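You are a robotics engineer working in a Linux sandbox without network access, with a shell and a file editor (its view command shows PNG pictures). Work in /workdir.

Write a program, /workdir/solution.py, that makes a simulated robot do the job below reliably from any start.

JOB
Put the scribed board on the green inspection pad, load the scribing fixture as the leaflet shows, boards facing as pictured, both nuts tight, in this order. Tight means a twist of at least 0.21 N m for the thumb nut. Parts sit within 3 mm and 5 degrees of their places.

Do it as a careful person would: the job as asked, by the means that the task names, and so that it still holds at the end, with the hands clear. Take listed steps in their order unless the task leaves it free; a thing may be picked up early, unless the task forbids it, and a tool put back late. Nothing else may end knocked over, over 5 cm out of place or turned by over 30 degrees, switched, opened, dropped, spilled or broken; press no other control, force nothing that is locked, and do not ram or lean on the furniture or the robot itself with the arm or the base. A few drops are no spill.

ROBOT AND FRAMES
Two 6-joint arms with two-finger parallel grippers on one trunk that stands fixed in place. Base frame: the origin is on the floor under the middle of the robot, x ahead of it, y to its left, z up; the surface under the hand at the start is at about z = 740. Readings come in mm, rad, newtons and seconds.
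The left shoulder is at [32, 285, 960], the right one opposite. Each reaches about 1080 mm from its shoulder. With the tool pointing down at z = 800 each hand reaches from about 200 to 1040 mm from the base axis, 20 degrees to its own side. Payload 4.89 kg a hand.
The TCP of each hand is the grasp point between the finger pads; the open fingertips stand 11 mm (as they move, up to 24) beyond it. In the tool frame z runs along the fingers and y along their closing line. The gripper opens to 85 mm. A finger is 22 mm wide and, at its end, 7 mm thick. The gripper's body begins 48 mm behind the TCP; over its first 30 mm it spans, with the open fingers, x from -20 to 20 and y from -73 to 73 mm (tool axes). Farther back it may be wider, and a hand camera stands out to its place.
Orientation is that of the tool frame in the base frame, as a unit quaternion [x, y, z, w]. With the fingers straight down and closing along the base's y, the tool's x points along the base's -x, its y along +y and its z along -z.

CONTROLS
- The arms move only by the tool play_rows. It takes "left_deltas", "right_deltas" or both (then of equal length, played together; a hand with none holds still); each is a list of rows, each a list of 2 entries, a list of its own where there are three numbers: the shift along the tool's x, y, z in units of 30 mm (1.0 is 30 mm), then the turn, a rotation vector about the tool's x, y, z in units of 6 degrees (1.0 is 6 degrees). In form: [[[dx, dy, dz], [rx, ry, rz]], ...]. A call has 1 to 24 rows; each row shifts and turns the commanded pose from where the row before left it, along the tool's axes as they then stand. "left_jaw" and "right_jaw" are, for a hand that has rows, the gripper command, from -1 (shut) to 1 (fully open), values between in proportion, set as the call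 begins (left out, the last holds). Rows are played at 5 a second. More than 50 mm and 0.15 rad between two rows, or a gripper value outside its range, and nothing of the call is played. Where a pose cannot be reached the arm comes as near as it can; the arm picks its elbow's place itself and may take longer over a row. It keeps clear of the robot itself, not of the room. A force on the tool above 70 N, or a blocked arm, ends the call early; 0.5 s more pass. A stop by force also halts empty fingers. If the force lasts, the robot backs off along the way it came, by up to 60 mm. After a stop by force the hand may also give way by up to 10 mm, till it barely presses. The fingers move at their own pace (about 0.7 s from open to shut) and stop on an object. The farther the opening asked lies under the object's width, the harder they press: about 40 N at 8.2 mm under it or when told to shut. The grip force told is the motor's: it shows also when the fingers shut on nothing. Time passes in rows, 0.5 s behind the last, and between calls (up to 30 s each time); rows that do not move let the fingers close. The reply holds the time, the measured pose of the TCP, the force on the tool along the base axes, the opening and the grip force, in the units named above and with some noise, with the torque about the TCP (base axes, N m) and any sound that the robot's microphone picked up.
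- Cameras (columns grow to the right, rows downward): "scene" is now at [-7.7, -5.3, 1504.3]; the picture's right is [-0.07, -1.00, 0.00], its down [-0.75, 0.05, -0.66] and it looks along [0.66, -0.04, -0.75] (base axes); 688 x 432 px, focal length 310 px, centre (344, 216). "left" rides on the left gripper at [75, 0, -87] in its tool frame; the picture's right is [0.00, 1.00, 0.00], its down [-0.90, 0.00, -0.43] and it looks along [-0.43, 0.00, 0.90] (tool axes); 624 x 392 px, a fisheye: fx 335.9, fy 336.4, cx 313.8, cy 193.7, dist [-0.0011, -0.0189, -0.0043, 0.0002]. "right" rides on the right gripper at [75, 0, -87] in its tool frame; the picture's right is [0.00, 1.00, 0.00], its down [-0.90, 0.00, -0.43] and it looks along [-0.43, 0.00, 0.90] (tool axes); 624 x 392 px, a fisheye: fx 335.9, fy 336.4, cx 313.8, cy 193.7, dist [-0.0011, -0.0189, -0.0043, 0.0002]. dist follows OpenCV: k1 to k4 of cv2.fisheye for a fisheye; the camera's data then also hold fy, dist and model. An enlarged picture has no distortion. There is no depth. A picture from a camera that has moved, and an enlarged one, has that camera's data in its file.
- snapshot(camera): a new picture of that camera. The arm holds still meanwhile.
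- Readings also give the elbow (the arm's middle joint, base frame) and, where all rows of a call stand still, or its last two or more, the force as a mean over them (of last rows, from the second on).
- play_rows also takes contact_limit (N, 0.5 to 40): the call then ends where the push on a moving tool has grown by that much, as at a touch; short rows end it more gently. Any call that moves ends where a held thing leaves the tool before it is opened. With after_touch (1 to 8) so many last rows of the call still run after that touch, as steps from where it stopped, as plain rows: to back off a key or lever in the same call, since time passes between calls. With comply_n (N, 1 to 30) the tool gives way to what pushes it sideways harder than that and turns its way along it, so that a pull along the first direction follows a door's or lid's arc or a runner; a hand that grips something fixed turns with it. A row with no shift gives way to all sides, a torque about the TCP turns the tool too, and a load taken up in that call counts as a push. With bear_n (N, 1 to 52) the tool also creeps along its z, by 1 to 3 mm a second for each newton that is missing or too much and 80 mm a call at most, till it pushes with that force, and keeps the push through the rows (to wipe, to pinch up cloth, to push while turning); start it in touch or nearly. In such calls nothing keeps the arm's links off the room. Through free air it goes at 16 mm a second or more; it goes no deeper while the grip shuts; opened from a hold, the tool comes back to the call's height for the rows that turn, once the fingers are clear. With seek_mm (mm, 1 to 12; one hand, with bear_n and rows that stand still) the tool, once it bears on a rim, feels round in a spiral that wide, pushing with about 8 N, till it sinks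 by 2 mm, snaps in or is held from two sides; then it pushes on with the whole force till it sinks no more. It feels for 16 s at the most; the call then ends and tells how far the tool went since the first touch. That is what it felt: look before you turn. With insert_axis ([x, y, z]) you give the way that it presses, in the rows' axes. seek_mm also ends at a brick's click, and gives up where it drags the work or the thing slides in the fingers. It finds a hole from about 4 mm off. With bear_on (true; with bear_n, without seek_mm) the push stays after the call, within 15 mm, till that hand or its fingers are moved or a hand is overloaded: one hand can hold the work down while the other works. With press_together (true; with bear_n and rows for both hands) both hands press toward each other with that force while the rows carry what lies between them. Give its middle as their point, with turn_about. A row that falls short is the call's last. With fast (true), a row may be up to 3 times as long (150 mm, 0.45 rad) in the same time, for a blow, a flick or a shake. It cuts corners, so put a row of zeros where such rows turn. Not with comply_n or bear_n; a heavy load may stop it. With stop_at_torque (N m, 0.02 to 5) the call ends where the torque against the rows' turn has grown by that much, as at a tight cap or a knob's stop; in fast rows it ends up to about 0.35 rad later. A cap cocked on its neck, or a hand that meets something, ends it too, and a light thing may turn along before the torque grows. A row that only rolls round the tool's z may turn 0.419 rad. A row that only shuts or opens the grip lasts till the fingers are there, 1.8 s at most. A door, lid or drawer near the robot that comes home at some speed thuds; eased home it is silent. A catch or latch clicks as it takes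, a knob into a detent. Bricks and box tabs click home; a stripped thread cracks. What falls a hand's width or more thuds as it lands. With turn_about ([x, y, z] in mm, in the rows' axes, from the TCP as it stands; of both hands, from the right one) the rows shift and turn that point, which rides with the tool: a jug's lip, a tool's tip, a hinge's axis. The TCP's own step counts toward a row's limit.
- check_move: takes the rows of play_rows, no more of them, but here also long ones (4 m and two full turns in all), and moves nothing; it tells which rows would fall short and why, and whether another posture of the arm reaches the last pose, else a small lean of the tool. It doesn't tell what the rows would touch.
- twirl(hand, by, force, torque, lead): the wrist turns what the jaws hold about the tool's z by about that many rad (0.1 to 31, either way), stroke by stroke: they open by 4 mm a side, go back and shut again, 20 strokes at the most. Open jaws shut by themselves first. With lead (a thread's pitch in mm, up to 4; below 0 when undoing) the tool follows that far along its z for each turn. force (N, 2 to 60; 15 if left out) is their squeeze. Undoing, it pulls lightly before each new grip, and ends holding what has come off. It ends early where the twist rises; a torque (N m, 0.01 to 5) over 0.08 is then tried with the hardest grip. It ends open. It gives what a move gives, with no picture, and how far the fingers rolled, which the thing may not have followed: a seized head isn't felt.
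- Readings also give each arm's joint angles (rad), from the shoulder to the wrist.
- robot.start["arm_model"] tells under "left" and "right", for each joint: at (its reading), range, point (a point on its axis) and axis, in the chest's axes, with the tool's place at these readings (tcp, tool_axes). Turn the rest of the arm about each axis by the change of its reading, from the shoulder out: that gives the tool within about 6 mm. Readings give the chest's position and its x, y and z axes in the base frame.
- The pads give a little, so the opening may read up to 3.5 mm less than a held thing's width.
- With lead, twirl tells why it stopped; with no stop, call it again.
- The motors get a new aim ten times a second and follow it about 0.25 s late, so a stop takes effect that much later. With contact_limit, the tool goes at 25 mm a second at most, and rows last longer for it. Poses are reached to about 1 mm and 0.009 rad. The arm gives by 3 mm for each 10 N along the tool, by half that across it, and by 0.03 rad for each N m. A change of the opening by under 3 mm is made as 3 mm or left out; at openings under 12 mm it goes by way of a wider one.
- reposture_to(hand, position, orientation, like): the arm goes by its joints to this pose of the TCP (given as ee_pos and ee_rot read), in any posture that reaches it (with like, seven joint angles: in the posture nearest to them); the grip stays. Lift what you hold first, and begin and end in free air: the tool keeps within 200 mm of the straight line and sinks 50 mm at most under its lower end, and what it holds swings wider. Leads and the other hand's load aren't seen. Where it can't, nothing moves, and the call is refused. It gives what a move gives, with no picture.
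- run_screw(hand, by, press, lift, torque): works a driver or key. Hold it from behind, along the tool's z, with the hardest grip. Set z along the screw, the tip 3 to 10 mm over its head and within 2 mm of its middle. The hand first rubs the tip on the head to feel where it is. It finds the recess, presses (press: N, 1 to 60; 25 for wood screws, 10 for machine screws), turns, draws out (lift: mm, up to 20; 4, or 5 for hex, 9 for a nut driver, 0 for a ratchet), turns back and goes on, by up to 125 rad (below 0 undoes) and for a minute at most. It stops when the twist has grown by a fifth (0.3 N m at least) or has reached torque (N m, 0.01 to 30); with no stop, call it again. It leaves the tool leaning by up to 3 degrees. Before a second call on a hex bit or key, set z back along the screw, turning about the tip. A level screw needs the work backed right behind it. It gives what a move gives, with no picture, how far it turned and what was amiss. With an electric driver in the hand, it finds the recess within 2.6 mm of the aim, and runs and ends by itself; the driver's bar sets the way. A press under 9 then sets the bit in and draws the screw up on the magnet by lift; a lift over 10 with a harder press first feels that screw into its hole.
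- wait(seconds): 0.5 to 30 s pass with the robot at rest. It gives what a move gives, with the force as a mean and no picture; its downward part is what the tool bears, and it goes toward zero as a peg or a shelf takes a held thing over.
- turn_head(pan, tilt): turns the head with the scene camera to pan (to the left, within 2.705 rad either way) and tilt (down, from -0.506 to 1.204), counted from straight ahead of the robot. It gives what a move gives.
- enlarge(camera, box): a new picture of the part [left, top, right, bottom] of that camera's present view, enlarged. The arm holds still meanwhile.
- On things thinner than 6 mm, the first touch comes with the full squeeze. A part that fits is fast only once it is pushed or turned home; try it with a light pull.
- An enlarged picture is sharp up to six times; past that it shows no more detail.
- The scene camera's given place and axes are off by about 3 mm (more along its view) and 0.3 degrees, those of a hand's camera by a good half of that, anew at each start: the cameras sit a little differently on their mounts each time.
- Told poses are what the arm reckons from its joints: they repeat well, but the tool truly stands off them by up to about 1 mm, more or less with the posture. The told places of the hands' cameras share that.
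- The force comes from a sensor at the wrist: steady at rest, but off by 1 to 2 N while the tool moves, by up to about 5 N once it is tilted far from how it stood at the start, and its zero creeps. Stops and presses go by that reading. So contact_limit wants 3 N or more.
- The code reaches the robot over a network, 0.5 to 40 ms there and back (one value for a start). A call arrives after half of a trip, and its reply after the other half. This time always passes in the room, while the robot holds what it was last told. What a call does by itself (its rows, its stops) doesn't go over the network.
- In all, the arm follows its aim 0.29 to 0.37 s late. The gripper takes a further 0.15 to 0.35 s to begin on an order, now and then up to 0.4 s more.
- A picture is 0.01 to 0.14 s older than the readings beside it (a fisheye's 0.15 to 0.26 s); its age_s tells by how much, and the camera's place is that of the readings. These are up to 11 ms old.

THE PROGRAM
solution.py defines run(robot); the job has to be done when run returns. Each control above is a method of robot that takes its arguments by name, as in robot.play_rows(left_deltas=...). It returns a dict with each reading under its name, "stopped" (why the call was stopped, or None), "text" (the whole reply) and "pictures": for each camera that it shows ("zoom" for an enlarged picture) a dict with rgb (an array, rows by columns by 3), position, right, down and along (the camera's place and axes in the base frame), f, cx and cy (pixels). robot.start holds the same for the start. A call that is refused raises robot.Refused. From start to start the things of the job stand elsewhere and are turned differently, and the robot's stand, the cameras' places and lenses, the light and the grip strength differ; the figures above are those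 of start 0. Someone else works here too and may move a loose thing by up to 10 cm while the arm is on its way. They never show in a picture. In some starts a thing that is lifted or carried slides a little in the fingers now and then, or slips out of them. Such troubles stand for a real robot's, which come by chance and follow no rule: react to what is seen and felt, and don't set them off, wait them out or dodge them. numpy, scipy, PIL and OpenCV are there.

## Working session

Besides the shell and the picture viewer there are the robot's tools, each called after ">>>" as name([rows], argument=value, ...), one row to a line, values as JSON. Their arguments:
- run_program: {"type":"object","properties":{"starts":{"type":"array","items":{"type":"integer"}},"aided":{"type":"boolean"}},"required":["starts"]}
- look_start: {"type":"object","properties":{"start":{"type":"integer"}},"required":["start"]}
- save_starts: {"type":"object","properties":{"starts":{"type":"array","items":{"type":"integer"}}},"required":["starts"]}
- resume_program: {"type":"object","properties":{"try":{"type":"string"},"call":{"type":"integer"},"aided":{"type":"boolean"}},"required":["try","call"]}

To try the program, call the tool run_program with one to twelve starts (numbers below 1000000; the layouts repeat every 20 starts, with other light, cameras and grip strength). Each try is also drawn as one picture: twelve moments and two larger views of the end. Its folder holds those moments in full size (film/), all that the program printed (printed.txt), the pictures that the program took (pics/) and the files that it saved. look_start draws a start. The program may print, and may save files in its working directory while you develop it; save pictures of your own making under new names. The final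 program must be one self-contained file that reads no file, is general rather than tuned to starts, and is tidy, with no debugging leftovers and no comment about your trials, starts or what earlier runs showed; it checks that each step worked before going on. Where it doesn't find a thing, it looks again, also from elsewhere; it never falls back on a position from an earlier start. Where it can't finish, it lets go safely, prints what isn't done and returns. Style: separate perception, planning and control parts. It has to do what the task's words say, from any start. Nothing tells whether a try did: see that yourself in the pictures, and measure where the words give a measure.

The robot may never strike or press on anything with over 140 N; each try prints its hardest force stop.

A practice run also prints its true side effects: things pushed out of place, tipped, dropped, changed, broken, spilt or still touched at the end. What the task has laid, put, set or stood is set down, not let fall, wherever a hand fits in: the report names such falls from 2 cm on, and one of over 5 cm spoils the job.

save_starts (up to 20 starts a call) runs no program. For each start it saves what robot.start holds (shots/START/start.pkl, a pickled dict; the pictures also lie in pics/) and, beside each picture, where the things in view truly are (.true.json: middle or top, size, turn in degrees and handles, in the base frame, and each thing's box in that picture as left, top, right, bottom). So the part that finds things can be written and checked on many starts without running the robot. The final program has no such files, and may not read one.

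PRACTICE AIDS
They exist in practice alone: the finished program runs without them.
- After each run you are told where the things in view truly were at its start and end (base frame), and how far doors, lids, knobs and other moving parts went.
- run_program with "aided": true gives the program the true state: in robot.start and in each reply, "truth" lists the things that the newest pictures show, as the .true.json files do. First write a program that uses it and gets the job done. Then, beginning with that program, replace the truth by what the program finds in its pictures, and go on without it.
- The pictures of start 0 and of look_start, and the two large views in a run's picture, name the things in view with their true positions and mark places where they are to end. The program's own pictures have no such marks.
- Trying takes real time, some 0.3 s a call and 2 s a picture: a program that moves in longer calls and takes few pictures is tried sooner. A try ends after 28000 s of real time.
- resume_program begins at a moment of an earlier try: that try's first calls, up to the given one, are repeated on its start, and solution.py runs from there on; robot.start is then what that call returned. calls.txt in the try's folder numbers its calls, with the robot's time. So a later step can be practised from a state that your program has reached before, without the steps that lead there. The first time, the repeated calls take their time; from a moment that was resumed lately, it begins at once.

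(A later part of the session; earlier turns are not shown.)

```bash
cd /workdir && cat src/30_planning.py
```

```text
# =============================================================================
# Planning: routes, grasps and free places
# =============================================================================

TRAVEL_Z = TABLE_Z + 110.0
LOOK_Z, CLOSE_Z = TABLE_Z + 170.0, TABLE_Z + 125.0
PAIR, TRIANGLE = ((0, -40), (0, 40)), ((0, -40), (0, 40), (-50, 0))
PARKING = {"left": (440.0, 400.0, TABLE_Z + 360.0), "right": (440.0, -430.0, TABLE_Z + 360.0)}

# The last, slow stretch on a part's way down to its place.
LEAD_IN = {BOARD.name: 7.0, SCRIBED.name: 10.0, PIN.name: 16.0, MASK.name: 32.0, NUT.name: 11.5}


def hand_pose(position, yaw=0.0):
    return pose(position, yaw) @ POINT_DOWN


def hand_yaw(tool):
    return yaw_of(tool @ POINT_DOWN)


def lean_of(tool):
    return tilt_of(tool @ POINT_DOWN)


class Arm:
    """What the arm's model tells about a pose of the tool: wrist, last joint and reach."""

    def __init__(self, model, chest):
        points, side = np.add(model["point"], chest), np.array(model["axis"][1])
        tool = pose(np.add(model["tcp"], chest))
        tool[:3, :3] = np.transpose(model["tool_axes"])
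        last_link = apply(inverse(tool), points[-2])
        self.base, self.back, self.link = points[0], last_link[2], np.hypot(*last_link[:2])
        self.offset = (points[-2] - self.base) @ side
        self.reach = sum(np.linalg.norm(np.cross(points[j] - points[i], side)) for i, j in ((1, 3), (3, 4)))
        self.sense = np.sign(model["axis"][-1][2])
        self.limit = min(np.abs(model["range"][-1]))
        self.zero = model["at"][-1] - self.sense * self._roll(tool)

    def _heading(self, tool):
        x, y, _ = apply(tool, (0, 0, self.back)) - self.base
        return np.arctan2(y, x) - np.arcsin(np.clip(self.offset / np.hypot(x, y), -1, 1))

    def _roll(self, tool):
        x, y, _ = pose(yaw=self._heading(tool))[:3, 1] @ tool[:3, :3]
        return np.arctan2(-x, y)

    def last_joint(self, tool):
        return wrap(self.zero + self.sense * self._roll(tool))

    def wrist_points(self, tool):
        """Middles of the wrist's outer and inner housing, and of the forearm's end."""
        outer, side = apply(tool, (0, 0, self.back)), pose(yaw=self._heading(tool))[:3, 1]
        ahead = np.cross(tool[:3, 2], side)
        inner = outer - self.link * ahead / np.linalg.norm(ahead)
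        return np.array([outer, inner, inner - self.offset * side])

    def spare_reach(self, tool):
        return np.hypot(self.reach, self.offset) - np.linalg.norm(self.wrist_points(tool)[1] - self.base)

    def yaw_change(self, start, end):
        """The turn from one pose to another that does not cross the last joint's stop."""
        return (self.sense * (self.last_joint(end) - self.last_joint(start)) +
                self._heading(end) - self._heading(start))


# ---- What is in the way

def slab_points(half, top, centre=(0.0, 0.0), spacing=0.7):
    x, y = np.meshgrid(*(np.linspace(-h, h, int(2 * h / spacing) + 2) for h in half))
    return np.column_stack([x.ravel() + centre[0], y.ravel() + centre[1], np.full(x.size, top)])


def disc_points(radius, top, centre=(0.0, 0.0), spacing=0.7):
    points = slab_points((radius, radius), top, centre, spacing)
    return points[np.linalg.norm(points[:, :2] - centre, axis=1) <= radius + spacing / 2]


@lru_cache
def fixture_points():
    """Points on the fixture's upper surfaces, in its own frame."""
    fence = (FENCE_X[1] - FENCE_X[0]) / 2, BASE_HALF[1]
    return np.vstack([slab_points(BASE_HALF, BASE_TOP), slab_points(fence, FENCE_TOP, (np.mean(FENCE_X), 0))] +
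                     [slab_points((11, 9), -NEST_HEIGHT + 8, (0, y)) for y in (-147, 147)] +
                     [slab_points(NEST_HALF, 0.0, nest) for nest in NESTS] +
                     [disc_points(1.75, GUIDE_TOP, pin) for pin in GUIDE_PINS] +
                     [disc_points(BUSH_RADIUS, BUSH_TOP, bush) for bush in BUSHES] +
                     [disc_points(SPACER_RADIUS, SPACER_TOP, stud) for stud in STUDS] +
                     [disc_points(3.0, STUD_TOP, stud) for stud in STUDS])


def stand_points(board):
    """Points on the pedestal that a board lay on, and on the feed plate round it."""
    return apply(board, np.vstack([slab_points(NEST_HALF, -BOARD_THICKNESS),
                                   slab_points((40, 36), BASE_TOP - BOARD_THICKNESS)]))


def part_points(kind, frame, spacing=0.7):
    """Points that fill a part."""
    half_x, half_y, height = kind.size
    if kind in (NUT, PIN):
        depths = np.linspace(0, -height, int(height / spacing) + 2)
        return apply(frame, np.vstack([disc_points(half_x, z, spacing=min(spacing, 2.0)) for z in depths]))
    faces = [slab_points((half_x, half_y), z, spacing=spacing) for z in (0.0, -height)]
    return apply(frame, np.vstack(faces + [slab_points(HANDLE_HALF, HANDLE_HEIGHT, spacing=spacing)] * (kind is MASK)))


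def box_surfaces(boxes, spacing):
    surfaces = []
    for low, high in boxes:
        ticks = [np.linspace(a, b, int(np.ceil((b - a) / spacing)) + 1) for a, b in zip(low, high)]
        grid = np.stack(np.meshgrid(*ticks), -1).reshape(-1, 3)
        surfaces.append(grid[np.any((grid == low) | (grid == high), axis=1)])
    return np.vstack(surfaces)


@lru_cache
def finger_points(*openings):
    return box_surfaces([box for opening in openings for box in finger_boxes(opening)], 3.7)


def fingertip_points(opening):
    """Points on the end faces of both fingers."""
    return np.vstack([slab_points((FINGER_HALF_WIDTH, 3.5), tip_reach(opening), (0, side * (opening / 2 + 3.5)))
                      for side in (-1, 1)])


@lru_cache
def body_points():
    return box_surfaces(BODY_BOXES + [CAMERA_BOX], 12.0)


class Relief:
    """Heights of what stands on the table, on a grid of 1 mm."""

    def __init__(self, points):
        self._maps = {0: np.full((int(np.ptp(FIELD_X)), int(np.ptp(FIELD_Y))), TABLE_Z, np.float32)}
        np.maximum.at(self._maps[0], self._cells(points), points[:, 2].astype(np.float32))

    @staticmethod
    def _cells(points):
        return tuple(np.clip(np.round(points[:, axis] - low), 0, high - low - 1).astype(int)
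                     for axis, (low, high) in enumerate((FIELD_X, FIELD_Y)))

    def gap(self, points, margin):
        """How far the points stay above all within a margin of them; a negative one overlooks thin things."""
        if margin not in self._maps:
            shape = cv2.getStructuringElement(cv2.MORPH_ELLIPSE if margin < 10 else cv2.MORPH_RECT,
                                              (2 * abs(margin) + 1,) * 2)
            self._maps[margin] = (cv2.dilate if margin > 0 else cv2.erode)(self._maps[0], shape)
        return float((points[:, 2] - self._maps[margin][self._cells(points)]).min())

    def room(self, points):
        """Level distance from each point to the nearest thing on the table."""
        return cv2.distanceTransform(np.uint8(self._maps[0] <= TABLE_Z), cv2.DIST_L2, 3)[self._cells(points)]


def leaflet_clearance(tool, fixture, load=0.0):
    """Distance from the hand, its camera and a load of that radius to the leaflet's zone."""
    x, y, z = (apply(inverse(fixture) @ tool, HAND_BALLS) + (0, 0, NEST_HEIGHT)).T
    gaps = np.max([LEAFLET_FOOT + LEAFLET_SLOPE * z - x, LEAFLET_SPAN[0] - y, y - LEAFLET_SPAN[1],
                   z - LEAFLET_HEIGHT], axis=0)
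    return min((gaps - HAND_RADII).min(), gaps[0] - load)


def wall_clearance(tool, arm, fixture):
    """Distances from hand and wrist to the wall behind and to the wall on the left."""
    balls = np.vstack([apply(tool, HAND_BALLS), arm.wrist_points(tool)]) - fixture[:3, 3]
    return (WALL_X, WALL_Y) - (balls[:, :2] + np.append(HAND_RADII, [WRIST_RADIUS] * 3)[:, None]).max(0)


def ease(tool, arm, fixture):
    """How well a pose suits the arm: each margin that it lacks counts against it, and so do turn and lean."""
    other_hand = PARKING["right" if arm.base[1] > 0 else "left"]
    margins = [(200, arm.limit - abs(arm.last_joint(tool)) - 0.12),
               (2, arm.spare_reach(tool) - 20),
               (0.3, leaflet_clearance(tool, fixture) - 20),
               (3, wall_clearance(tool, arm, fixture).min()),
               (1, np.linalg.norm((arm.wrist_points(tool) - other_hand)[:, :2], axis=1).min() - 210),
               (5, tool[2, 0])]
    return sum(weight * min(margin, 0) for weight, margin in margins) - 0.5 * abs(hand_yaw(tool)) - 2 * lean_of(tool)


def overlap(tool, openings, relief, arm):
    """How far the hand would have to stay higher to be clear of all on the table."""
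    return -min(0.0, relief.gap(apply(tool, finger_points(*openings)), 1),
                relief.gap(apply(tool, body_points()), 8) - 4, relief.gap(arm.wrist_points(tool), 50) - WRIST_RADIUS)


# ---- Routes

def interpolate(start, end, arm, step, turn_step):
    """Poses after start up to end, on a straight line."""
    yaw_change = arm.yaw_change(start, end)
    lean = turn_between(start, pose(yaw=-yaw_change) @ end)
    shift = end[:3, 3] - start[:3, 3]
    count = int(np.ceil(max(np.linalg.norm(shift) / step,
                            (abs(yaw_change) + np.linalg.norm(lean)) / turn_step, 1)))
    poses = []
    for share in np.arange(1, count + 1) / count:
        between = pose(yaw=share * yaw_change) @ pose(turn=share * lean) @ start
        between[:3, 3] = start[:3, 3] + share * shift
        poses.append(between)
    return poses


def route(start, end, arm, fixture, radius=0.0, height=TRAVEL_Z):
    """Waypoints up, across and down; the crossing is drawn back from leaflet and walls as needed."""
    height = max(height, min(start[2, 3], end[2, 3]))
    up, over = (raised(p, max(0.0, height - p[2, 3])) for p in (start, end))
    if fixture is not None and (distance(start, end) > 25 or abs(arm.yaw_change(start, end)) > 0.1):
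        room = np.min([wall_clearance(p, arm, fixture) for p in interpolate(up, over, arm, 50.0, 0.25)], axis=0)
        farthest = min(max(up[0, 3], over[0, 3]) + min(room[0], 0), fixture[0, 3] + WALL_X - radius - 30)
        for lane in np.arange(farthest, FIELD_X[0], -15.0):
            back, ahead = (shifted(p, (min(0.0, lane - p[0, 3]), min(room[1], 0), 0)) for p in (up, over))
            crossing = [back] + interpolate(back, ahead, arm, 25.0, 0.25)
            if min(leaflet_clearance(p, fixture, radius) for p in crossing) >= 5:
                return [up, back, ahead, over, end]
    return [up, over, end]


def carrying_route(start, end, load, relief, arm, fixture):
    """A route on which hand and load pass just clear of what lies below."""
    points = np.vstack([finger_points(load.width)[::4], body_points()[::3], part_points(load.kind, load.pose, 6.0)])
    height, radius = 0.0, np.hypot(*load.kind.size[:2])
    for _ in range(3):
        crossing = route(start, end, arm, fixture, radius, height)[:-1]
        for first, second in zip(crossing, crossing[1:]):
            for tool in [first] + interpolate(first, second, arm, 12.0, 0.1):
                swept = apply(tool, points)
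                gap = min(relief.gap(swept, 14), swept[:, 2].min() - TABLE_Z - FEED_HEIGHT)
                height = max(height, tool[2, 3] - gap + 9)
    return route(start, end, arm, fixture, radius, height)


def look_poses(place, arm, fixture, height=LOOK_Z, offsets=PAIR):
    """Poses from which the hand's camera sees a place and what lies round it."""
    tools = [hand_pose((place[0] - 10 + x, place[1] + y, height)) for x, y in offsets]
    while True:
        behind, beside = np.min([wall_clearance(tool, arm, fixture) for tool in tools], axis=0)
        too_far = behind < 30 or min(leaflet_clearance(tool, fixture) for tool in tools) < 15
        if not too_far and beside > 0:
            return tools
        tools = [shifted(tool, (-10 * too_far, -10 * (beside <= 0), 0)) for tool in tools]


def own_side(arm, fixture, xs, ys):
    """A grid of places on the table, counted from the fixture with y toward the arm's own side."""
    return np.array([(*(fixture[:2, 3] + (x, y * np.sign(arm.base[1]))), TABLE_Z) for x in xs for y in ys])


def search_places(arm, near, fixture):
    """Places from which a hand's looks cover its side of the table, the nearest first."""
    places = own_side(arm, fixture, range(-280, 220, 160), range(-110, 550, 160))
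    return sorted(places, key=lambda place: np.linalg.norm(place - near))


# ---- Grasps

# A pair of faces to grip: a pose between them, with y along the closing line, in the part's frame.
Pinch = namedtuple("Pinch", "pose width merit")
# A way to hold a part: the tool's pose in the part's frame.
# touch: the fingertips are to go on till they meet what the part lies on.
Hold = namedtuple("Hold", "pose width merit touch")
Grasp = namedtuple("Grasp", "pose width opening touch")
# What a hand holds: the part's pose in the tool frame.
Load = namedtuple("Load", "kind pose width")

# Quarter turns from upright in which a part can be put down, with their merit.
RESTS = {PIN.name: {0: 0, 2: 0, 1: -12, -1: -12}, NUT.name: {0: 0, 1: -12, -1: -12, 2: -24}}


def pinches(kind):
    if kind is MASK:
        return [Pinch(pose((0, 0, HANDLE_HEIGHT), yaw + np.pi / 2), 2 * HANDLE_HALF[0], 0.0) for yaw in HALF_TURNS]
    if kind is NUT:
        return [Pinch(pose((0, 0, -NUT_RIM / 2), yaw), 2 * NUT_RADIUS, 0.0) for yaw in ANY_TURN]
    if kind is PIN:
        by_the_ends = pose((4.2, 0, -PIN_LENGTH / 2), turn=(0, -np.pi / 2, 0))
        return ([Pinch(pose((0, 0, -z), yaw), 2 * PIN_RADIUS, -0.2 * abs(z - 20))
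                 for yaw in ANY_TURN for z in (12, 20, 28)] +
                [Pinch(by_the_ends @ pose((0, y, 0), yaw + np.pi / 2), PIN_LENGTH, -0.5 * abs(y))
                 for yaw in HALF_TURNS for y in range(-9, 10, 3)])
    return ([Pinch(pose((x, 0, 0), yaw), 2 * BOARD_HALF[1], -0.2 * abs(x))
             for yaw in HALF_TURNS for x in range(-20, 21, 5)] +
            [Pinch(pose((0, y, 0), yaw + np.pi / 2), 2 * BOARD_HALF[0], -2 - 0.2 * abs(y))
             for yaw in HALF_TURNS for y in range(-12, 13, 4)])


def approaches(kind):
    """Leans about the closing line, with how far the fingertips go past the pinch, and their merit.

    A board on a bare top can be held only by the pads' corners, with the hand leaning.
    """
    if kind is MASK:
        return [(0.0, HANDLE_HEIGHT - 3, 0.0)]
    if kind in (PIN, NUT):
        straight = [(0.0, 0.0, 10.0)] if kind is PIN else [(0.0, depth, 10 + 0.5 * depth) for depth in (5, 2, -1)]
        return straight + [(lean, depth, 0.5 * depth) for lean in degrees(30, 331, 15)
                           for depth in ((4.2, 2.5) if kind is PIN else (8.0, 4.0))]
    return ([(0.0, depth, 8 + 0.5 * depth) for depth in ((6.0, 4.0) if kind is SCRIBED else (8.5, 6.0, 4.0))] +
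            [(lean, depth, 1.5 * depth - 5) for lean in np.radians([-45, -25, 25, 45]) for depth in (5.0, 3.0, 1.4)])


def holds(kind, part):
    """The ways to hold a part that lies so, with the hand coming from above."""
    ways = approaches(kind)
    leans = {lean: pose(turn=(0, lean, 0)) @ POINT_DOWN for lean, _, _ in ways}
    for pinch in pinches(kind):
        for lean, depth, merit in ways:
            turned = pinch.pose @ leans[lean]
            down = -part[2, :3] @ turned[:3, :3]
            if down[2] < 0.48 or abs(down[1]) > 0.75:
                continue
            corner = np.array([FINGER_HALF_WIDTH * np.sign(down[0]) * bool(lean), 0, tip_reach(pinch.width)])
            way = down * (1, 0, 1) / np.hypot(down[0], down[2]) if lean else np.array([0, 0, 1.0])
            touch = bool(lean) and depth < 4.5
            yield Hold(turned @ pose(depth * way - corner), pinch.width, pinch.merit + merit, touch)


def rests(load):
    """Poses of the tool, with their merit, at which its load rests on a level top at the origin."""
    if abs(load.pose[1, 2]) > 0.7:
        return
    closing_along_y = pose(yaw=np.arctan2(*load.pose[1, :2]))
    for quarters, merit in RESTS.get(load.kind.name, {0: 0}).items():
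        part = pose(turn=(0, quarters * np.pi / 2, 0))
        box = box_points(load.kind, part, 0.0)
        tool = shifted(part, -np.append(box.mean(0)[:2], box[:, 2].min())) @ closing_along_y @ inverse(load.pose)
        if tool[2, 2] < -0.48 and apply(tool, body_points())[:, 2].min() > 6:
            yield tool, merit


def plan_placing(load, goal, arm, fixture):
    """Of the tool's poses that have the load at its goal, the one that suits the arm best."""
    return max((goal @ pose(yaw=yaw) @ inverse(load.pose) for yaw in load.kind.twins),
               key=lambda tool: ease(tool, arm, fixture))


def can_place(load, tool, relief, arm):
    """Whether the hand can bring its load in at this pose, and let it go."""
    if load.kind in (BOARD, SCRIBED):
        return lean_of(tool) < 1.0 and (load.kind is SCRIBED or
                                        overlap(tool, (load.width, load.width + 6), relief, arm) < 0.5)
    return lean_of(tool) < 0.12


def plan_grasp(kind, part, goal, relief, arm, fixture, failed):
    """The best grasp, by its hold, its room, and how it suits the arm here and at the goal."""
    best, best_merit = None, -np.inf
    for hold in sorted(holds(kind, part), key=lambda hold: -hold.merit):
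        tool, load = part @ hold.pose, Load(kind, inverse(hold.pose), hold.width)
        merit = hold.merit - 10 * sum(np.linalg.norm(turn_between(tool, other)) < 0.3 and distance(tool, other) < 8
                                      for other in failed)
        if merit > best_merit:
            merit += ease(tool, arm, fixture)
        if merit > best_merit:
            merit += max((worth for _, worth in rests(load)), default=-30)
        if merit > best_merit and kind is BOARD:
            there = goal @ hold.pose
            merit += (2 * ease(there, arm, fixture) - 15 * (not can_place(load, there, relief, arm)) -
                      4 * (relief.gap(apply(there, finger_points(hold.width, hold.width + 6)), 3) < -0.5))
        for play in (12.0, 6.0):
            if merit <= best_merit:
                break
            openings = hold.width, hold.width + play
            fingers = apply(tool, finger_points(*openings))
            total = (merit - 12 * overlap(tool, openings, relief, arm) - 0.15 * (12 - play) -
                     sum(cost for margin, cost in ((2, 4), (4, 2), (7, 1)) if relief.gap(fingers, margin) < -0.5))
            if total > best_merit:
                best, best_merit = Grasp(tool, *openings, hold.touch or relief.gap(fingers, 1) < 1.0), total
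    return best


def approach(kind, part, grasp):
    """The direction in which the fingers come down beside a part, and from how far back."""
    closing = grasp.pose[:3, 1]
    way_in = closing * closing[2] - (0, 0, 1)
    way_in /= np.linalg.norm(way_in)
    tips = apply(grasp.pose, finger_points(grasp.width))
    return way_in, (part_points(kind, part, 5.0)[:, 2].max() + 12 - tips[:, 2].min()) / -way_in[2]


def as_held(kind, part, width):
    """The load of a hand; a round part's frame is spun to have its y along the closing line."""
    return Load(kind, part @ pose(yaw=-np.arctan2(*part[1, :2]) * (kind in (PIN, NUT))), width)


def plan_setting_down(load, tool, relief, arm, fixture):
    """The tool's pose with its load put down on a bare stretch of the table nearby, upright if it can be."""
    spots = own_side(arm, fixture, range(-240, 20, 20), range(-60, 400, 20))
    room = relief.room(spots) - np.hypot(*load.kind.size[:2])
    spot = spots[np.argmax(np.minimum(room, 60) - 0.05 * np.linalg.norm(spots - tool[:3, 3], axis=1))]
    options = [(pose(spot, yaw) @ rest, merit) for rest, merit in rests(load) for yaw in degrees(0, 360, 15)]
    return max(options or [(hand_pose(spot + (0, 0, tip_reach(load.width))), 0)],
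               key=lambda option: option[1] + ease(option[0], arm, fixture) -
               overlap(raised(option[0], 10), (load.width + 11,), relief, arm))[0]


# ---- Judging what is seen

def resting(kind, frame, relief):
    """A measured pose without the small errors that would leave the part askew or afloat."""
    if tilt_of(frame) < ASKEW:
        frame = levelled(frame)
    elif kind is PIN and tilt_of(frame) > LYING:
        middle = pose(middle_of(PIN))
        rocked = [frame @ middle @ pose(turn=(0, angle, 0)) @ inverse(middle) for angle in degrees(-10, 11, 1)]
        frame = max(rocked, key=lambda pin: relief.gap(part_points(PIN, pin, 2.0), -1) -
                    2 * abs(pin[2, 2] - frame[2, 2]))
    points = part_points(kind, frame, 2.0)
    sunk, afloat = -relief.gap(points, -2), relief.gap(points, 1)
    least = 0.2 if kind is PIN else 1.0
    return raised(frame, sunk if least < sunk < 5 else -afloat if least < afloat < 5 else 0.0)


def is_seated(kind, part, goal):
    twist = min(abs(wrap(yaw_of(part) - yaw_of(goal) - yaw)) for yaw in kind.twins)
    return (distance(part, goal) < (2.8 if kind is SCRIBED else 2.2) and abs(part[2, 3] - goal[2, 3]) < 2.0 and
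            tilt_of(part) < 0.06 and twist < 0.06)


def is_same(kind, seen, known):
    """Whether what is seen from afar is a part whose pose is known; only boards can lie on each other."""
    offset = middle_of(kind, seen) - middle_of(kind, known)
    if kind in (BOARD, SCRIBED):
        return np.hypot(*offset[:2]) < 4 and abs(offset[2]) < 5 and tilt_of(inverse(known) @ seen) < 0.09
    return np.linalg.norm(offset) < 9


def on_stand(board, fixture):
    """Whether a board lies on one of the feed plate's pedestals."""
    return (tilt_of(board) < ASKEW and abs(board[2, 3] - TABLE_Z - FEED_HEIGHT - BOARD_THICKNESS) < 2.5 and
            distance(board, fixture) > 180)


def in_the_way(nut, fixture, pad):
    """Whether a loose nut lies where boards, mask or the scribed board have to go."""
    return bool(in_rectangles(*apply(inverse(fixture), nut[:3, 3])[:2], [(0, 0, *BASE_HALF)], NUT_RADIUS + 3) or
                distance(nut, pad) < 60)
```

```bash
cd /workdir && cat src/40_control.py && cat dev/dbg.py && cat hooks/drops.py
```

```text
# =============================================================================
# Control: cameras and hands
# =============================================================================

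STILL = [[0.0, 0.0, 0.0], [0.0, 0.0, 0.0]]


class Trouble(Exception):
    """A step went wrong, and may be tried again."""


class Impasse(Exception):
    """The job cannot be finished."""


class Camera:
    """Takes enlarged pictures of places in the room."""

    def __init__(self, robot, name):
        self.robot, self.name = robot, name
        self.lens = robot.start["pictures"][name]
        self.gains = white_balance(self.lens)
        self.mount = np.eye(4)

    def view(self, told, points, tool=None, opening=None):
        """A view that covers the points as far as the camera, at its told pose, can."""
        size = np.array(self.lens["rgb"].shape[1::-1])
        pixels = to_pixels(self.lens, apply(inverse(told @ self.mount), points))
        low, high = np.clip(pixels.min(0), 0, size), np.clip(pixels.max(0), 0, size)
        half = np.maximum((high - low) / 2, 45)
        middle = np.clip((low + high) / 2, half, size - half)
        box = [int(round(value)) for value in (*(middle - half), *(middle + half))]
        picture = self.robot.enlarge(camera=self.name, box=box)["pictures"]["zoom"]
        return View(picture, self.gains, self.mount, tool, opening)


class Hand:
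    """One arm with its gripper and camera.

    aim is the pose last asked of it; load is what it holds.
    """

    def __init__(self, robot, side):
        self.robot, self.side = robot, side
        self._read(robot.start)
        self.aim = self.pose
        self.load = None
        self.arm = Arm(robot.start["arm_model"][side], np.array(robot.start["chest position"]))
        self.camera = Camera(robot, side)
        self._camera_in_tool = inverse(self.pose) @ camera_pose(self.camera.lens)

    def _read(self, reply):
        self.pose = pose(reply[f"{self.side}_ee_pos"],
                         turn=Rotation.from_quat(reply[f"{self.side}_ee_rot"]).as_rotvec())
        self.force = np.array(reply[f"{self.side}_wrist_force"])
        self.torque = np.array(reply[f"{self.side}_torque"])
        self.opening = reply[f"{self.side}_opening"]
        self.grip_force = reply[f"{self.side}_grasp_force"]
        return reply["stopped"]

    def _play(self, rows, **options):
        """Play rows in as many calls as it takes; returns why they stopped, if they did."""
        for first in range(0, len(rows), 24):
            stopped = self._read(self.robot.play_rows(**{f"{self.side}_deltas": rows[first:first + 24]}, **options))
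            if stopped:
                self.aim = self.pose
                return stopped
        return None

    def _row_to(self, target):
        delta, self.aim = inverse(self.aim) @ target, target
        return [(delta[:3, 3] / 30.0).tolist(), (turn_between(np.eye(4), delta) / np.radians(6.0)).tolist()]

    def follow(self, waypoints, step=40.0, **options):
        """Go through the waypoints in straight lines; returns why it stopped, if it did."""
        rows = []
        for waypoint in waypoints:
            if np.allclose(waypoint, self.aim, atol=1e-4):
                continue
            for target in interpolate(self.aim, waypoint, self.arm, step, 0.14):
                rows.append(self._row_to(target))
        return self._play(rows + [STILL], **options)

    def _miss(self):
        return np.linalg.norm(self.pose[:3, 3] - self.aim[:3, 3])

    def move(self, waypoints, step=40.0):
        """Follow waypoints through free air."""
        stopped = self.follow(waypoints, step)
        if not stopped and self._miss() > 4:
            self.rest()
        if stopped or self._miss() > 7:
            self.aim = self.pose
            raise Trouble(f"the {self.side} hand did not arrive: {stopped or 'out of reach'}")

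    def settle(self, target):
        """Move to a pose nearby, and correct till the readings agree with it."""
        self.move([target], 10.0)
        for _ in range(3):
            miss = np.abs(self.pose[:3, 3] - target[:3, 3])
            if np.all(miss < (0.56, 0.56, 1.5)) and np.abs(turn_between(self.pose, target)).max() < 0.006:
                break
            self.aim = self.pose
            self.move([target], 10.0)

    def feel(self, target, limit=4.0, step=1.5):
        """Move slowly toward a pose; returns whether something stopped the hand first."""
        return bool(self.follow([target], step, contact_limit=limit))

    def press(self, force, **options):
        """Push on along the tool, giving way to the sides."""
        self._play([STILL] * 7, bear_n=force, **options)
        self.rest()
        self.aim = self.pose

    def grips(self, width):
        return abs(self.opening - width) < 3.5 and self.grip_force > 5

    def holds_load(self):
        return self.load is not None and self.grips(self.load.width)

    def jaws(self, opening):
        self._play([STILL], **{f"{self.side}_jaw": float(np.clip(opening / 42.5 - 1, -1, 1))})
        self.rest()

    def rest(self):
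        self._read(self.robot.wait(seconds=0.5))

    def twirl(self, **options):
        """Turn what is between the jaws; returns why it stopped, if it did."""
        stopped = self._read(self.robot.twirl(hand=self.side, **options))
        self.aim = self.pose
        return stopped

    def wring(self, angle, enough):
        """Grip hard and turn by small steps, till the twist is enough; returns the greatest twist felt."""
        self.rest()
        opening, zero, greatest = self.opening, self.torque, 0.0
        self.jaws(0)
        for _ in range(int(angle / 0.07)):
            if greatest >= enough or self._play([self._row_to(self.aim @ pose(yaw=0.07))]):
                break
            greatest = max(greatest, (zero - self.torque) @ self.pose[:3, 2])
        self.jaws(opening)
        return greatest

    def view(self, points):
        return self.camera.view(self.pose @ self._camera_in_tool, points, self.pose, self.opening)




# ---- development aids
import pickle, time as _time
np.set_printoptions(precision=2, suppress=True, linewidth=220)
_st = {"n": 0, "calls": 0, "t": 0}
_logf = open("log.txt", "w")
def P(f):
    if f is None: return "None"
    return "[%.2f %.2f %.2f|%.1f %.1f %.1f]" % (*f[:3, 3], *np.degrees(Rotation.from_matrix(pose(yaw=-yaw_of(f))[:3, :3] @ f[:3, :3]).as_rotvec()[:2]), np.degrees(yaw_of(f)))
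_print = print
def log(*a):
    _print("#%d %.0fs" % (_st["calls"], _st["t"]), *[round(float(x), 2) if isinstance(x, (float, np.floating)) else x for x in a], flush=True, file=_logf)
def print(*a):
    log("PRINT", *a); _print("#%d" % _st["calls"], *a)
def _savev(view, name, kind=None, frames=()):
    im = np.clip(view.rgb, 0, 255).astype(np.uint8)[..., ::-1].copy()
    for frame in frames:
        for e in outline_of(kind, frame)(apply(inverse(frame), view.eye)):
            pts = apply(frame, e.points)
            if len(pts):
                for (u, v), s in zip(view.project(pts), view.sees(pts)):
                    if abs(u) < 2000 and abs(v) < 2000:
                        cv2.circle(im, (int(u * 16), int(v * 16)), 16, (0, 255, 0) if s else (0, 0, 255), -1, cv2.LINE_AA, 4)
    name = "d%03d_%s" % (_st["calls"], name)
    cv2.imwrite(name + ".jpg", im, [cv2.IMWRITE_JPEG_QUALITY, 80])
    lens = {k: v for k, v in view.lens.items() if k != "rgb"}
    pickle.dump(dict(call=_st["calls"], lens=lens, pose=view.pose, tool=view.tool, opening=view.opening, frames=list(frames), kind=kind and kind.name,
                     gains=np.mean(view.rgb, (0, 1)) / np.mean(view.lens["rgb"], (0, 1))), open(name + ".pkl", "wb"))
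_fits = []
_fit_outline = fit_outline
def fit_outline(*a, **k):
    f = _fit_outline(*a, **k); _fits.append(round(f.support, 2)); return f
_measure = measure
def measure(view, kind, expected, *a, **k):
    _fits.clear(); r = _measure(view, kind, expected, *a, **k)
    log("measure", kind.name.split()[-1], P(r), "rel", P(None if r is None else inverse(expected) @ r), _fits,
        "tool", P(None if r is None else POINT_DOWN @ inverse(view.tool) @ r), "open", view.opening)
    _savev(view, "m_" + kind.name.split()[-1], kind, [expected if r is None else r]); return r
_recognise = recognise
def recognise(views, kind, centre, half, *a, **k):
    t = _time.process_time(); r = _recognise(views, kind, centre, half, *a, **k)
    log("recognise", kind.name.split()[-1], np.round(centre[:2]), half, ["%s %.2f" % (P(f.pose), f.support) for f in r], "cpu", _time.process_time() - t)
    for i, view in enumerate(views): _savev(view, "r%d_" % i + kind.name.split()[-1], kind, [f.pose for f in r if f.support > DOUBTFUL])
    return r
_standing_pins = standing_pins
def standing_pins(views, *a):
    _fits.clear(); r = _standing_pins(views, *a)
    log("standing", ["%s %.2f" % (P(f.pose), f.support) for f in r], _fits)
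    for i, view in enumerate(views): _savev(view, "r%d_standing" % i, PIN, [f.pose for f in r])
    return r
_calibrate = calibrate
def calibrate(s, f):
    r = _calibrate(s, f); log("calib", [len(x[1]) for x in s], P(r[0]), P(r[1]), r[2]); return r
_plan_grasp = plan_grasp
def plan_grasp(kind, part, *a, **k):
    t = _time.process_time(); g = _plan_grasp(kind, part, *a, **k)
    log("grasp", kind.name, P(part), *(("->", P(g.pose @ POINT_DOWN), "dz", g.pose[2, 3] - part[2, 3], [round(float(x), 1) for x in g[1:]], "ov", overlap(g.pose, g[1:3], a[1], a[2])) if g else ()), "cpu", _time.process_time() - t); return g
def _wrap(cls, name, show):
    f = getattr(cls, name)
    def g(self, *a, **k):
        r = f(self, *a, **k); show(self, r, *a, **k); return r
    setattr(cls, name, g)
_wrap(Bench, "survey", lambda s, r, kinds, *a, **k: log("survey", P(s.fixture), {k.name.split()[-1] + str(i): np.round(f[:2, 3]).tolist() for k in kinds for i, f in enumerate(s.seen[k.name])}))
_wrap(Hand, "feel", lambda s, r, t, *a, **k: log("feel", r, s.pose[:3, 3] - t[:3, 3], s.force))
_wrap(Hand, "press", lambda s, r, *a, **k: log("press", a, k, P(s.pose @ POINT_DOWN), s.force))
_wrap(Hand, "twirl", lambda s, r, *a, **k: log("twirl", k, r, P(s.pose @ POINT_DOWN), _st.get("extra")))
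class _Spy:
    def __init__(s, robot):
        s._r = robot; s.start = robot.start; s.Refused = robot.Refused; s.last = {}
    def __getattr__(s, name):
        f = getattr(s._r, name)
        def call(**kw):
            r = f(**kw); _st["calls"] += 1; _st["t"] = r.get("time_s", _st["t"])
            txt = r["text"]; _st["truth"] = r.get("truth")
            _st["extra"] = [l for l in txt.split("\n") if l.startswith(("fingers", "strokes"))]
            if r.get("stopped") and "changed by as much" not in r["stopped"] and name != "twirl": log("STOP", r["stopped"], r.get("left_ee_pos"), r.get("right_ee_pos"))
            for l in txt.split("\n"):
                if "sound" in l or "heard" in l: log("SOUND", l)
            return r
        return call
_KINDS = {k.name: k for k in list(globals().values()) if isinstance(k, Kind)}
import io, base64, zlib
class _Pk(pickle.Pickler):
    def persistent_id(s, o):
        if isinstance(o, _Spy): return "robot"
        if isinstance(o, Kind): return o.name
def _state(job):
    objs = dict(bench=job.bench, left=job.left, right=job.right, lh=job.left.hand, rh=job.right.hand, lc=job.left.hand.camera, rc=job.right.hand.camera, sc=job.bench.camera)
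    st = {}
    for n, o in objs.items():
        st[n] = {k: (("Load", *v) if isinstance(v, Load) else ({**v, "rgb": np.zeros(v["rgb"].shape[:2] + (0,))} if k == "lens" else (vars(v) if k == "arm" else v))) for k, v in vars(o).items() if k not in ("robot", "hands", "camera", "hand", "bench")}
    st["loaded"] = job.loaded
    return st
def _checkpoint():
    job = _st.get("job")
    if job is not None:
        with open("state%03d.pkl" % _st["calls"], "wb") as f: _Pk(f).dump((len(job.steps), _st["calls"], _state(job)))
        log("checkpoint")
def _restore(spy, blob):
    class U(pickle.Unpickler):
        def persistent_load(s, i): return spy if i == "robot" else _KINDS[i]
    n, _st["calls"], st = U(io.BytesIO(zlib.decompress(base64.b64decode(blob)))).load()
    new = lambda c: c.__new__(c)
    objs = dict(bench=new(Bench), left=new(Worker), right=new(Worker), lh=new(Hand), rh=new(Hand), lc=new(Camera), rc=new(Camera), sc=new(Camera))
    for name, o in objs.items():
        for k, v in st[name].items():
            if k == "arm": w = new(Arm); vars(w).update(v); v = w
            if isinstance(v, tuple) and v and isinstance(v[0], str) and v[0] == "Load": v = Load(*v[1:])
            setattr(o, k, v)
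        o.robot = spy
    b = objs["bench"]; b.hands = objs["lh"], objs["rh"]; b.camera = objs["sc"]
    for w, h, c in (("left", "lh", "lc"), ("right", "rh", "rc")):
        objs[w].hand, objs[w].bench, objs[h].camera = objs[h], b, objs[c]
    g = globals(); keep = g["Hand"], g["Bench"], g["Worker"]
    g["Hand"] = lambda r, side: objs[side[0] + "h"]; g["Bench"] = lambda *a: b; g["Worker"] = lambda h, *a: objs[h.side]
    job = _Job(spy); g["Hand"], g["Bench"], g["Worker"] = keep
    job.steps = job.steps[len(job.steps) - n:]; job.loaded = st["loaded"]
    return job
for _n in ("find", "recover"):
    def _mk(f):
        def g(self, *a, **k):
            _checkpoint(); return f(self, *a, **k)
        return g
    setattr(Worker, _n, _mk(getattr(Worker, _n)))
_Job = Job
_BLOB = None
_HOOK = None
def Job(spy):
    job = _st["job"] = _restore(spy, _BLOB) if _BLOB else _Job(spy)
    if _HOOK: _HOOK(job)
    return job
_run = run
def run(robot):
    _run(_Spy(robot))
def _dump(name, views, **extra):
    pickle.dump(dict(views=[dict(lens=v.lens, pose=v.pose, tool=v.tool, opening=v.opening, gains=v.rgb.mean((0, 1)) / v.lens["rgb"].mean((0, 1))) for v in views], **extra), open("s%03d_%s.pkl" % (_st["calls"], name), "wb"))
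def _drop(w, target, fraction):
    h = w.hand
    way = [h.aim] + carrying_route(h.aim, target, h.load, w.bench.relief(), h.arm, w.fixture)[:-1]
    poses = [p for a, b in zip(way[1:], way[2:]) if not np.allclose(a, b) for p in interpolate(a, b, h.arm, 20.0, 0.14)]
    k = int(fraction * len(poses))
    h.move([way[1]] + poses[:max(k - 2, 0)], 20.1)
    h.follow(poses[max(k - 2, 0):k + 1], 20.1, **{h.side + "_jaw": (h.opening + 3.5) / 42.5 - 1})
    log("DROPPED", P(h.pose @ h.load.pose))
def _sample(w, kind, name):
    h = w.hand; guess = h.pose[:3, 3].copy(); h.load = None
    h.jaws(85); guess[2] = TABLE_Z + 20
    wide, near = [], []
    for y in (-40, 40):
        w.travel(look_pose(guess + (0, y, 0), w.fixture)); wide.append(h.view(guess + corners(140, 140)))
        truth = [t for t in _st["truth"] or [] if kind.name.split()[-1] in str(t.get("name", t)) and "holder" not in str(t)]
    log("truth", [(t.get("centre"), t.get("tilt"), t.get("yaw")) for t in truth])
    cs = [np.array(t["centre"]) for t in truth if "centre" in t and all(np.linalg.norm(np.array(t["centre"]) - o) > 2 for o in _st.setdefault("old", []) + [f[:3, 3] - (0, 0, k.size[2] / 2) for k, f in w.bench.placed])]
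    c = min(cs, key=lambda c: np.linalg.norm(c - guess)) if cs else guess
    _st["old"].append(c)
    for y in (40, -40):
        w.travel(look_pose(c + (0, y, 0), w.fixture, TABLE_Z + 125)); near.append(h.view(c + corners(45, 45)))
    _dump(name, wide + near, guess=guess, truth=c, fixture=w.fixture, placed=[(k.name, f) for k, f in w.bench.placed], seen=w.bench.seen)
    cv2.imwrite("s%03d_%s.jpg" % (_st["calls"], name), np.clip(near[0].rgb, 0, 255).astype(np.uint8)[..., ::-1])
    return c
_follow = Hand.follow
def follow(self, *a, **k):
    r = _follow(self, *a, **k)
    if not r and self._miss() > 3.5: log("MISS", self.side, self.pose[:3, 3] - self.aim[:3, 3], P(self.aim @ POINT_DOWN))
    return r
Hand.follow = follow

_play = Hand._play
def play(self, rows, **k):
    r = _play(self, rows, **k)
    if "wring" in _st: _st["wring"].append((round(float(self.torque[2]), 2), self.opening))
    return r
Hand._play = play
_wring = Hand.wring
def _nutyaw(self):
    self.robot.snapshot(camera="right") if _st.get("truth") is not None else None
    return [t["yaw"] for t in _st.get("truth") or [] if "nut" in t["name"] and np.linalg.norm(np.array(t["centre"][:2]) - self.pose[:2, 3]) < 10]
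def wring(self, *a):
    before = _nutyaw(self); _st["wring"] = []; z = self.torque[2]
    r = _wring(self, *a); w = _st.pop("wring")
    log("wring", r, "zero", z, "yaw", before, _nutyaw(self), "grip", _st.get("grip"), [x[0] for x in w[1:-1]], P(self.pose @ POINT_DOWN))
    return r
Hand.wring = wring
_read = Hand._read
def read(self, reply):
    r = _read(self, reply)
    if self.grip_force > 5: _st["grip"] = self.grip_force
    return r
Hand._read = read
def _HOOK(job):
    rng = np.random.default_rng(int(abs(job.left.hand.pose[0, 3] * 1000)) + SEED)
    done = set()
    lower = Worker.lower
    def dropping(self, goal, slack):
        kind = self.hand.load.kind
        key = kind.name, tuple(np.round(goal[:2, 3], -1))
        if key not in done:
            done.add(key)
            if rng.random() < ODDS[kind.name.split()[-1] if kind is not SCRIBED else "scribed"]:
                h = self.hand
                _drop(self, raised(plan_placing(h.load, goal, h.arm, self.fixture), LEAD_IN[kind.name] + 8), rng.uniform(0.1, 1.0))
                raise Trouble("forced drop of " + kind.name)
        return lower(self, goal, slack)
    Worker.lower = dropping
```

```bash
cd /workdir && ls runs/041_start2 | head -80; wc -l runs/041_start2/log.txt; cat runs/041_start2/printed.txt | head -50
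```

```text
calls.txt
d054_r0_pad.jpg
d054_r0_pad.pkl
d054_r1_pad.jpg
d054_r1_pad.pkl
d058_r0_nut.jpg
d058_r0_nut.pkl
d058_r1_nut.jpg
d058_r1_nut.pkl
d062_m_nut.jpg
d062_m_nut.pkl
d083_r0_nut.jpg
d083_r0_nut.pkl
d083_r1_nut.jpg
d083_r1_nut.pkl
d090_r0_pad.jpg
d090_r0_pad.pkl
d090_r1_pad.jpg
d090_r1_pad.pkl
d092_m_board.jpg
d092_m_board.pkl
d096_r0_board.jpg
d096_r0_board.pkl
d096_r1_board.jpg
d096_r1_board.pkl
d100_m_board.jpg
d100_m_board.pkl
d107_m_board.jpg
d107_m_board.pkl
d115_m_board.jpg
d115_m_board.pkl
d121_r0_board.jpg
d121_r0_board.pkl
d121_r1_board.jpg
d121_r1_board.pkl
d127_r0_board.jpg
d127_r0_board.pkl
d127_r1_board.jpg
d127_r1_board.pkl
d127_r2_board.jpg
d127_r2_board.pkl
d132_m_board.jpg
d132_m_board.pkl
d138_m_board.jpg
d138_m_board.pkl
d141_m_board.jpg
d141_m_board.pkl
d147_m_board.jpg
d147_m_board.pkl
d151_m_board.jpg
d151_m_board.pkl
d157_r0_pad.jpg
d157_r0_pad.pkl
d157_r1_pad.jpg
d157_r1_pad.pkl
d159_m_board.jpg
d159_m_board.pkl
d163_r0_board.jpg
d163_r0_board.pkl
d163_r1_board.jpg
d163_r1_board.pkl
d167_m_board.jpg
d167_m_board.pkl
d176_m_board.jpg
d176_m_board.pkl
d178_m_board.jpg
d178_m_board.pkl
d182_m_board.jpg
d182_m_board.pkl
d186_m_board.jpg
d186_m_board.pkl
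d192_r0_board.jpg
d192_r0_board.pkl
d192_r1_board.jpg
d192_r1_board.pkl
d196_m_board.jpg
d196_m_board.pkl
d204_m_board.jpg
d204_m_board.pkl
d207_m_board.jpg
184 runs/041_start2/log.txt
#109 Trying again: forced drop of scribed board
#235 Trying again: forced drop of copper board
#256 Trying again: the copper board is not between the fingers
#362 Trying again: the copper board is not between the fingers
#383 Trying again: the fingers do not get down to the copper board
#402 Trying again: the fingers do not get down to the copper board
#423 Trying again: the copper board is not between the fingers
#442 Trying again: the fingers do not get down to the copper board
#462 Trying again: the fingers do not get down to the copper board
#484 Trying again: the fingers do not get down to the copper board
#503 Trying again: the fingers do not get down to the copper board
#503 Stopped: the fingers do not get down to the copper board. Not done: six boards in the nests; two pins in the bushes; the mask on the pins; both nuts tight; a last look at the scribed board.
```

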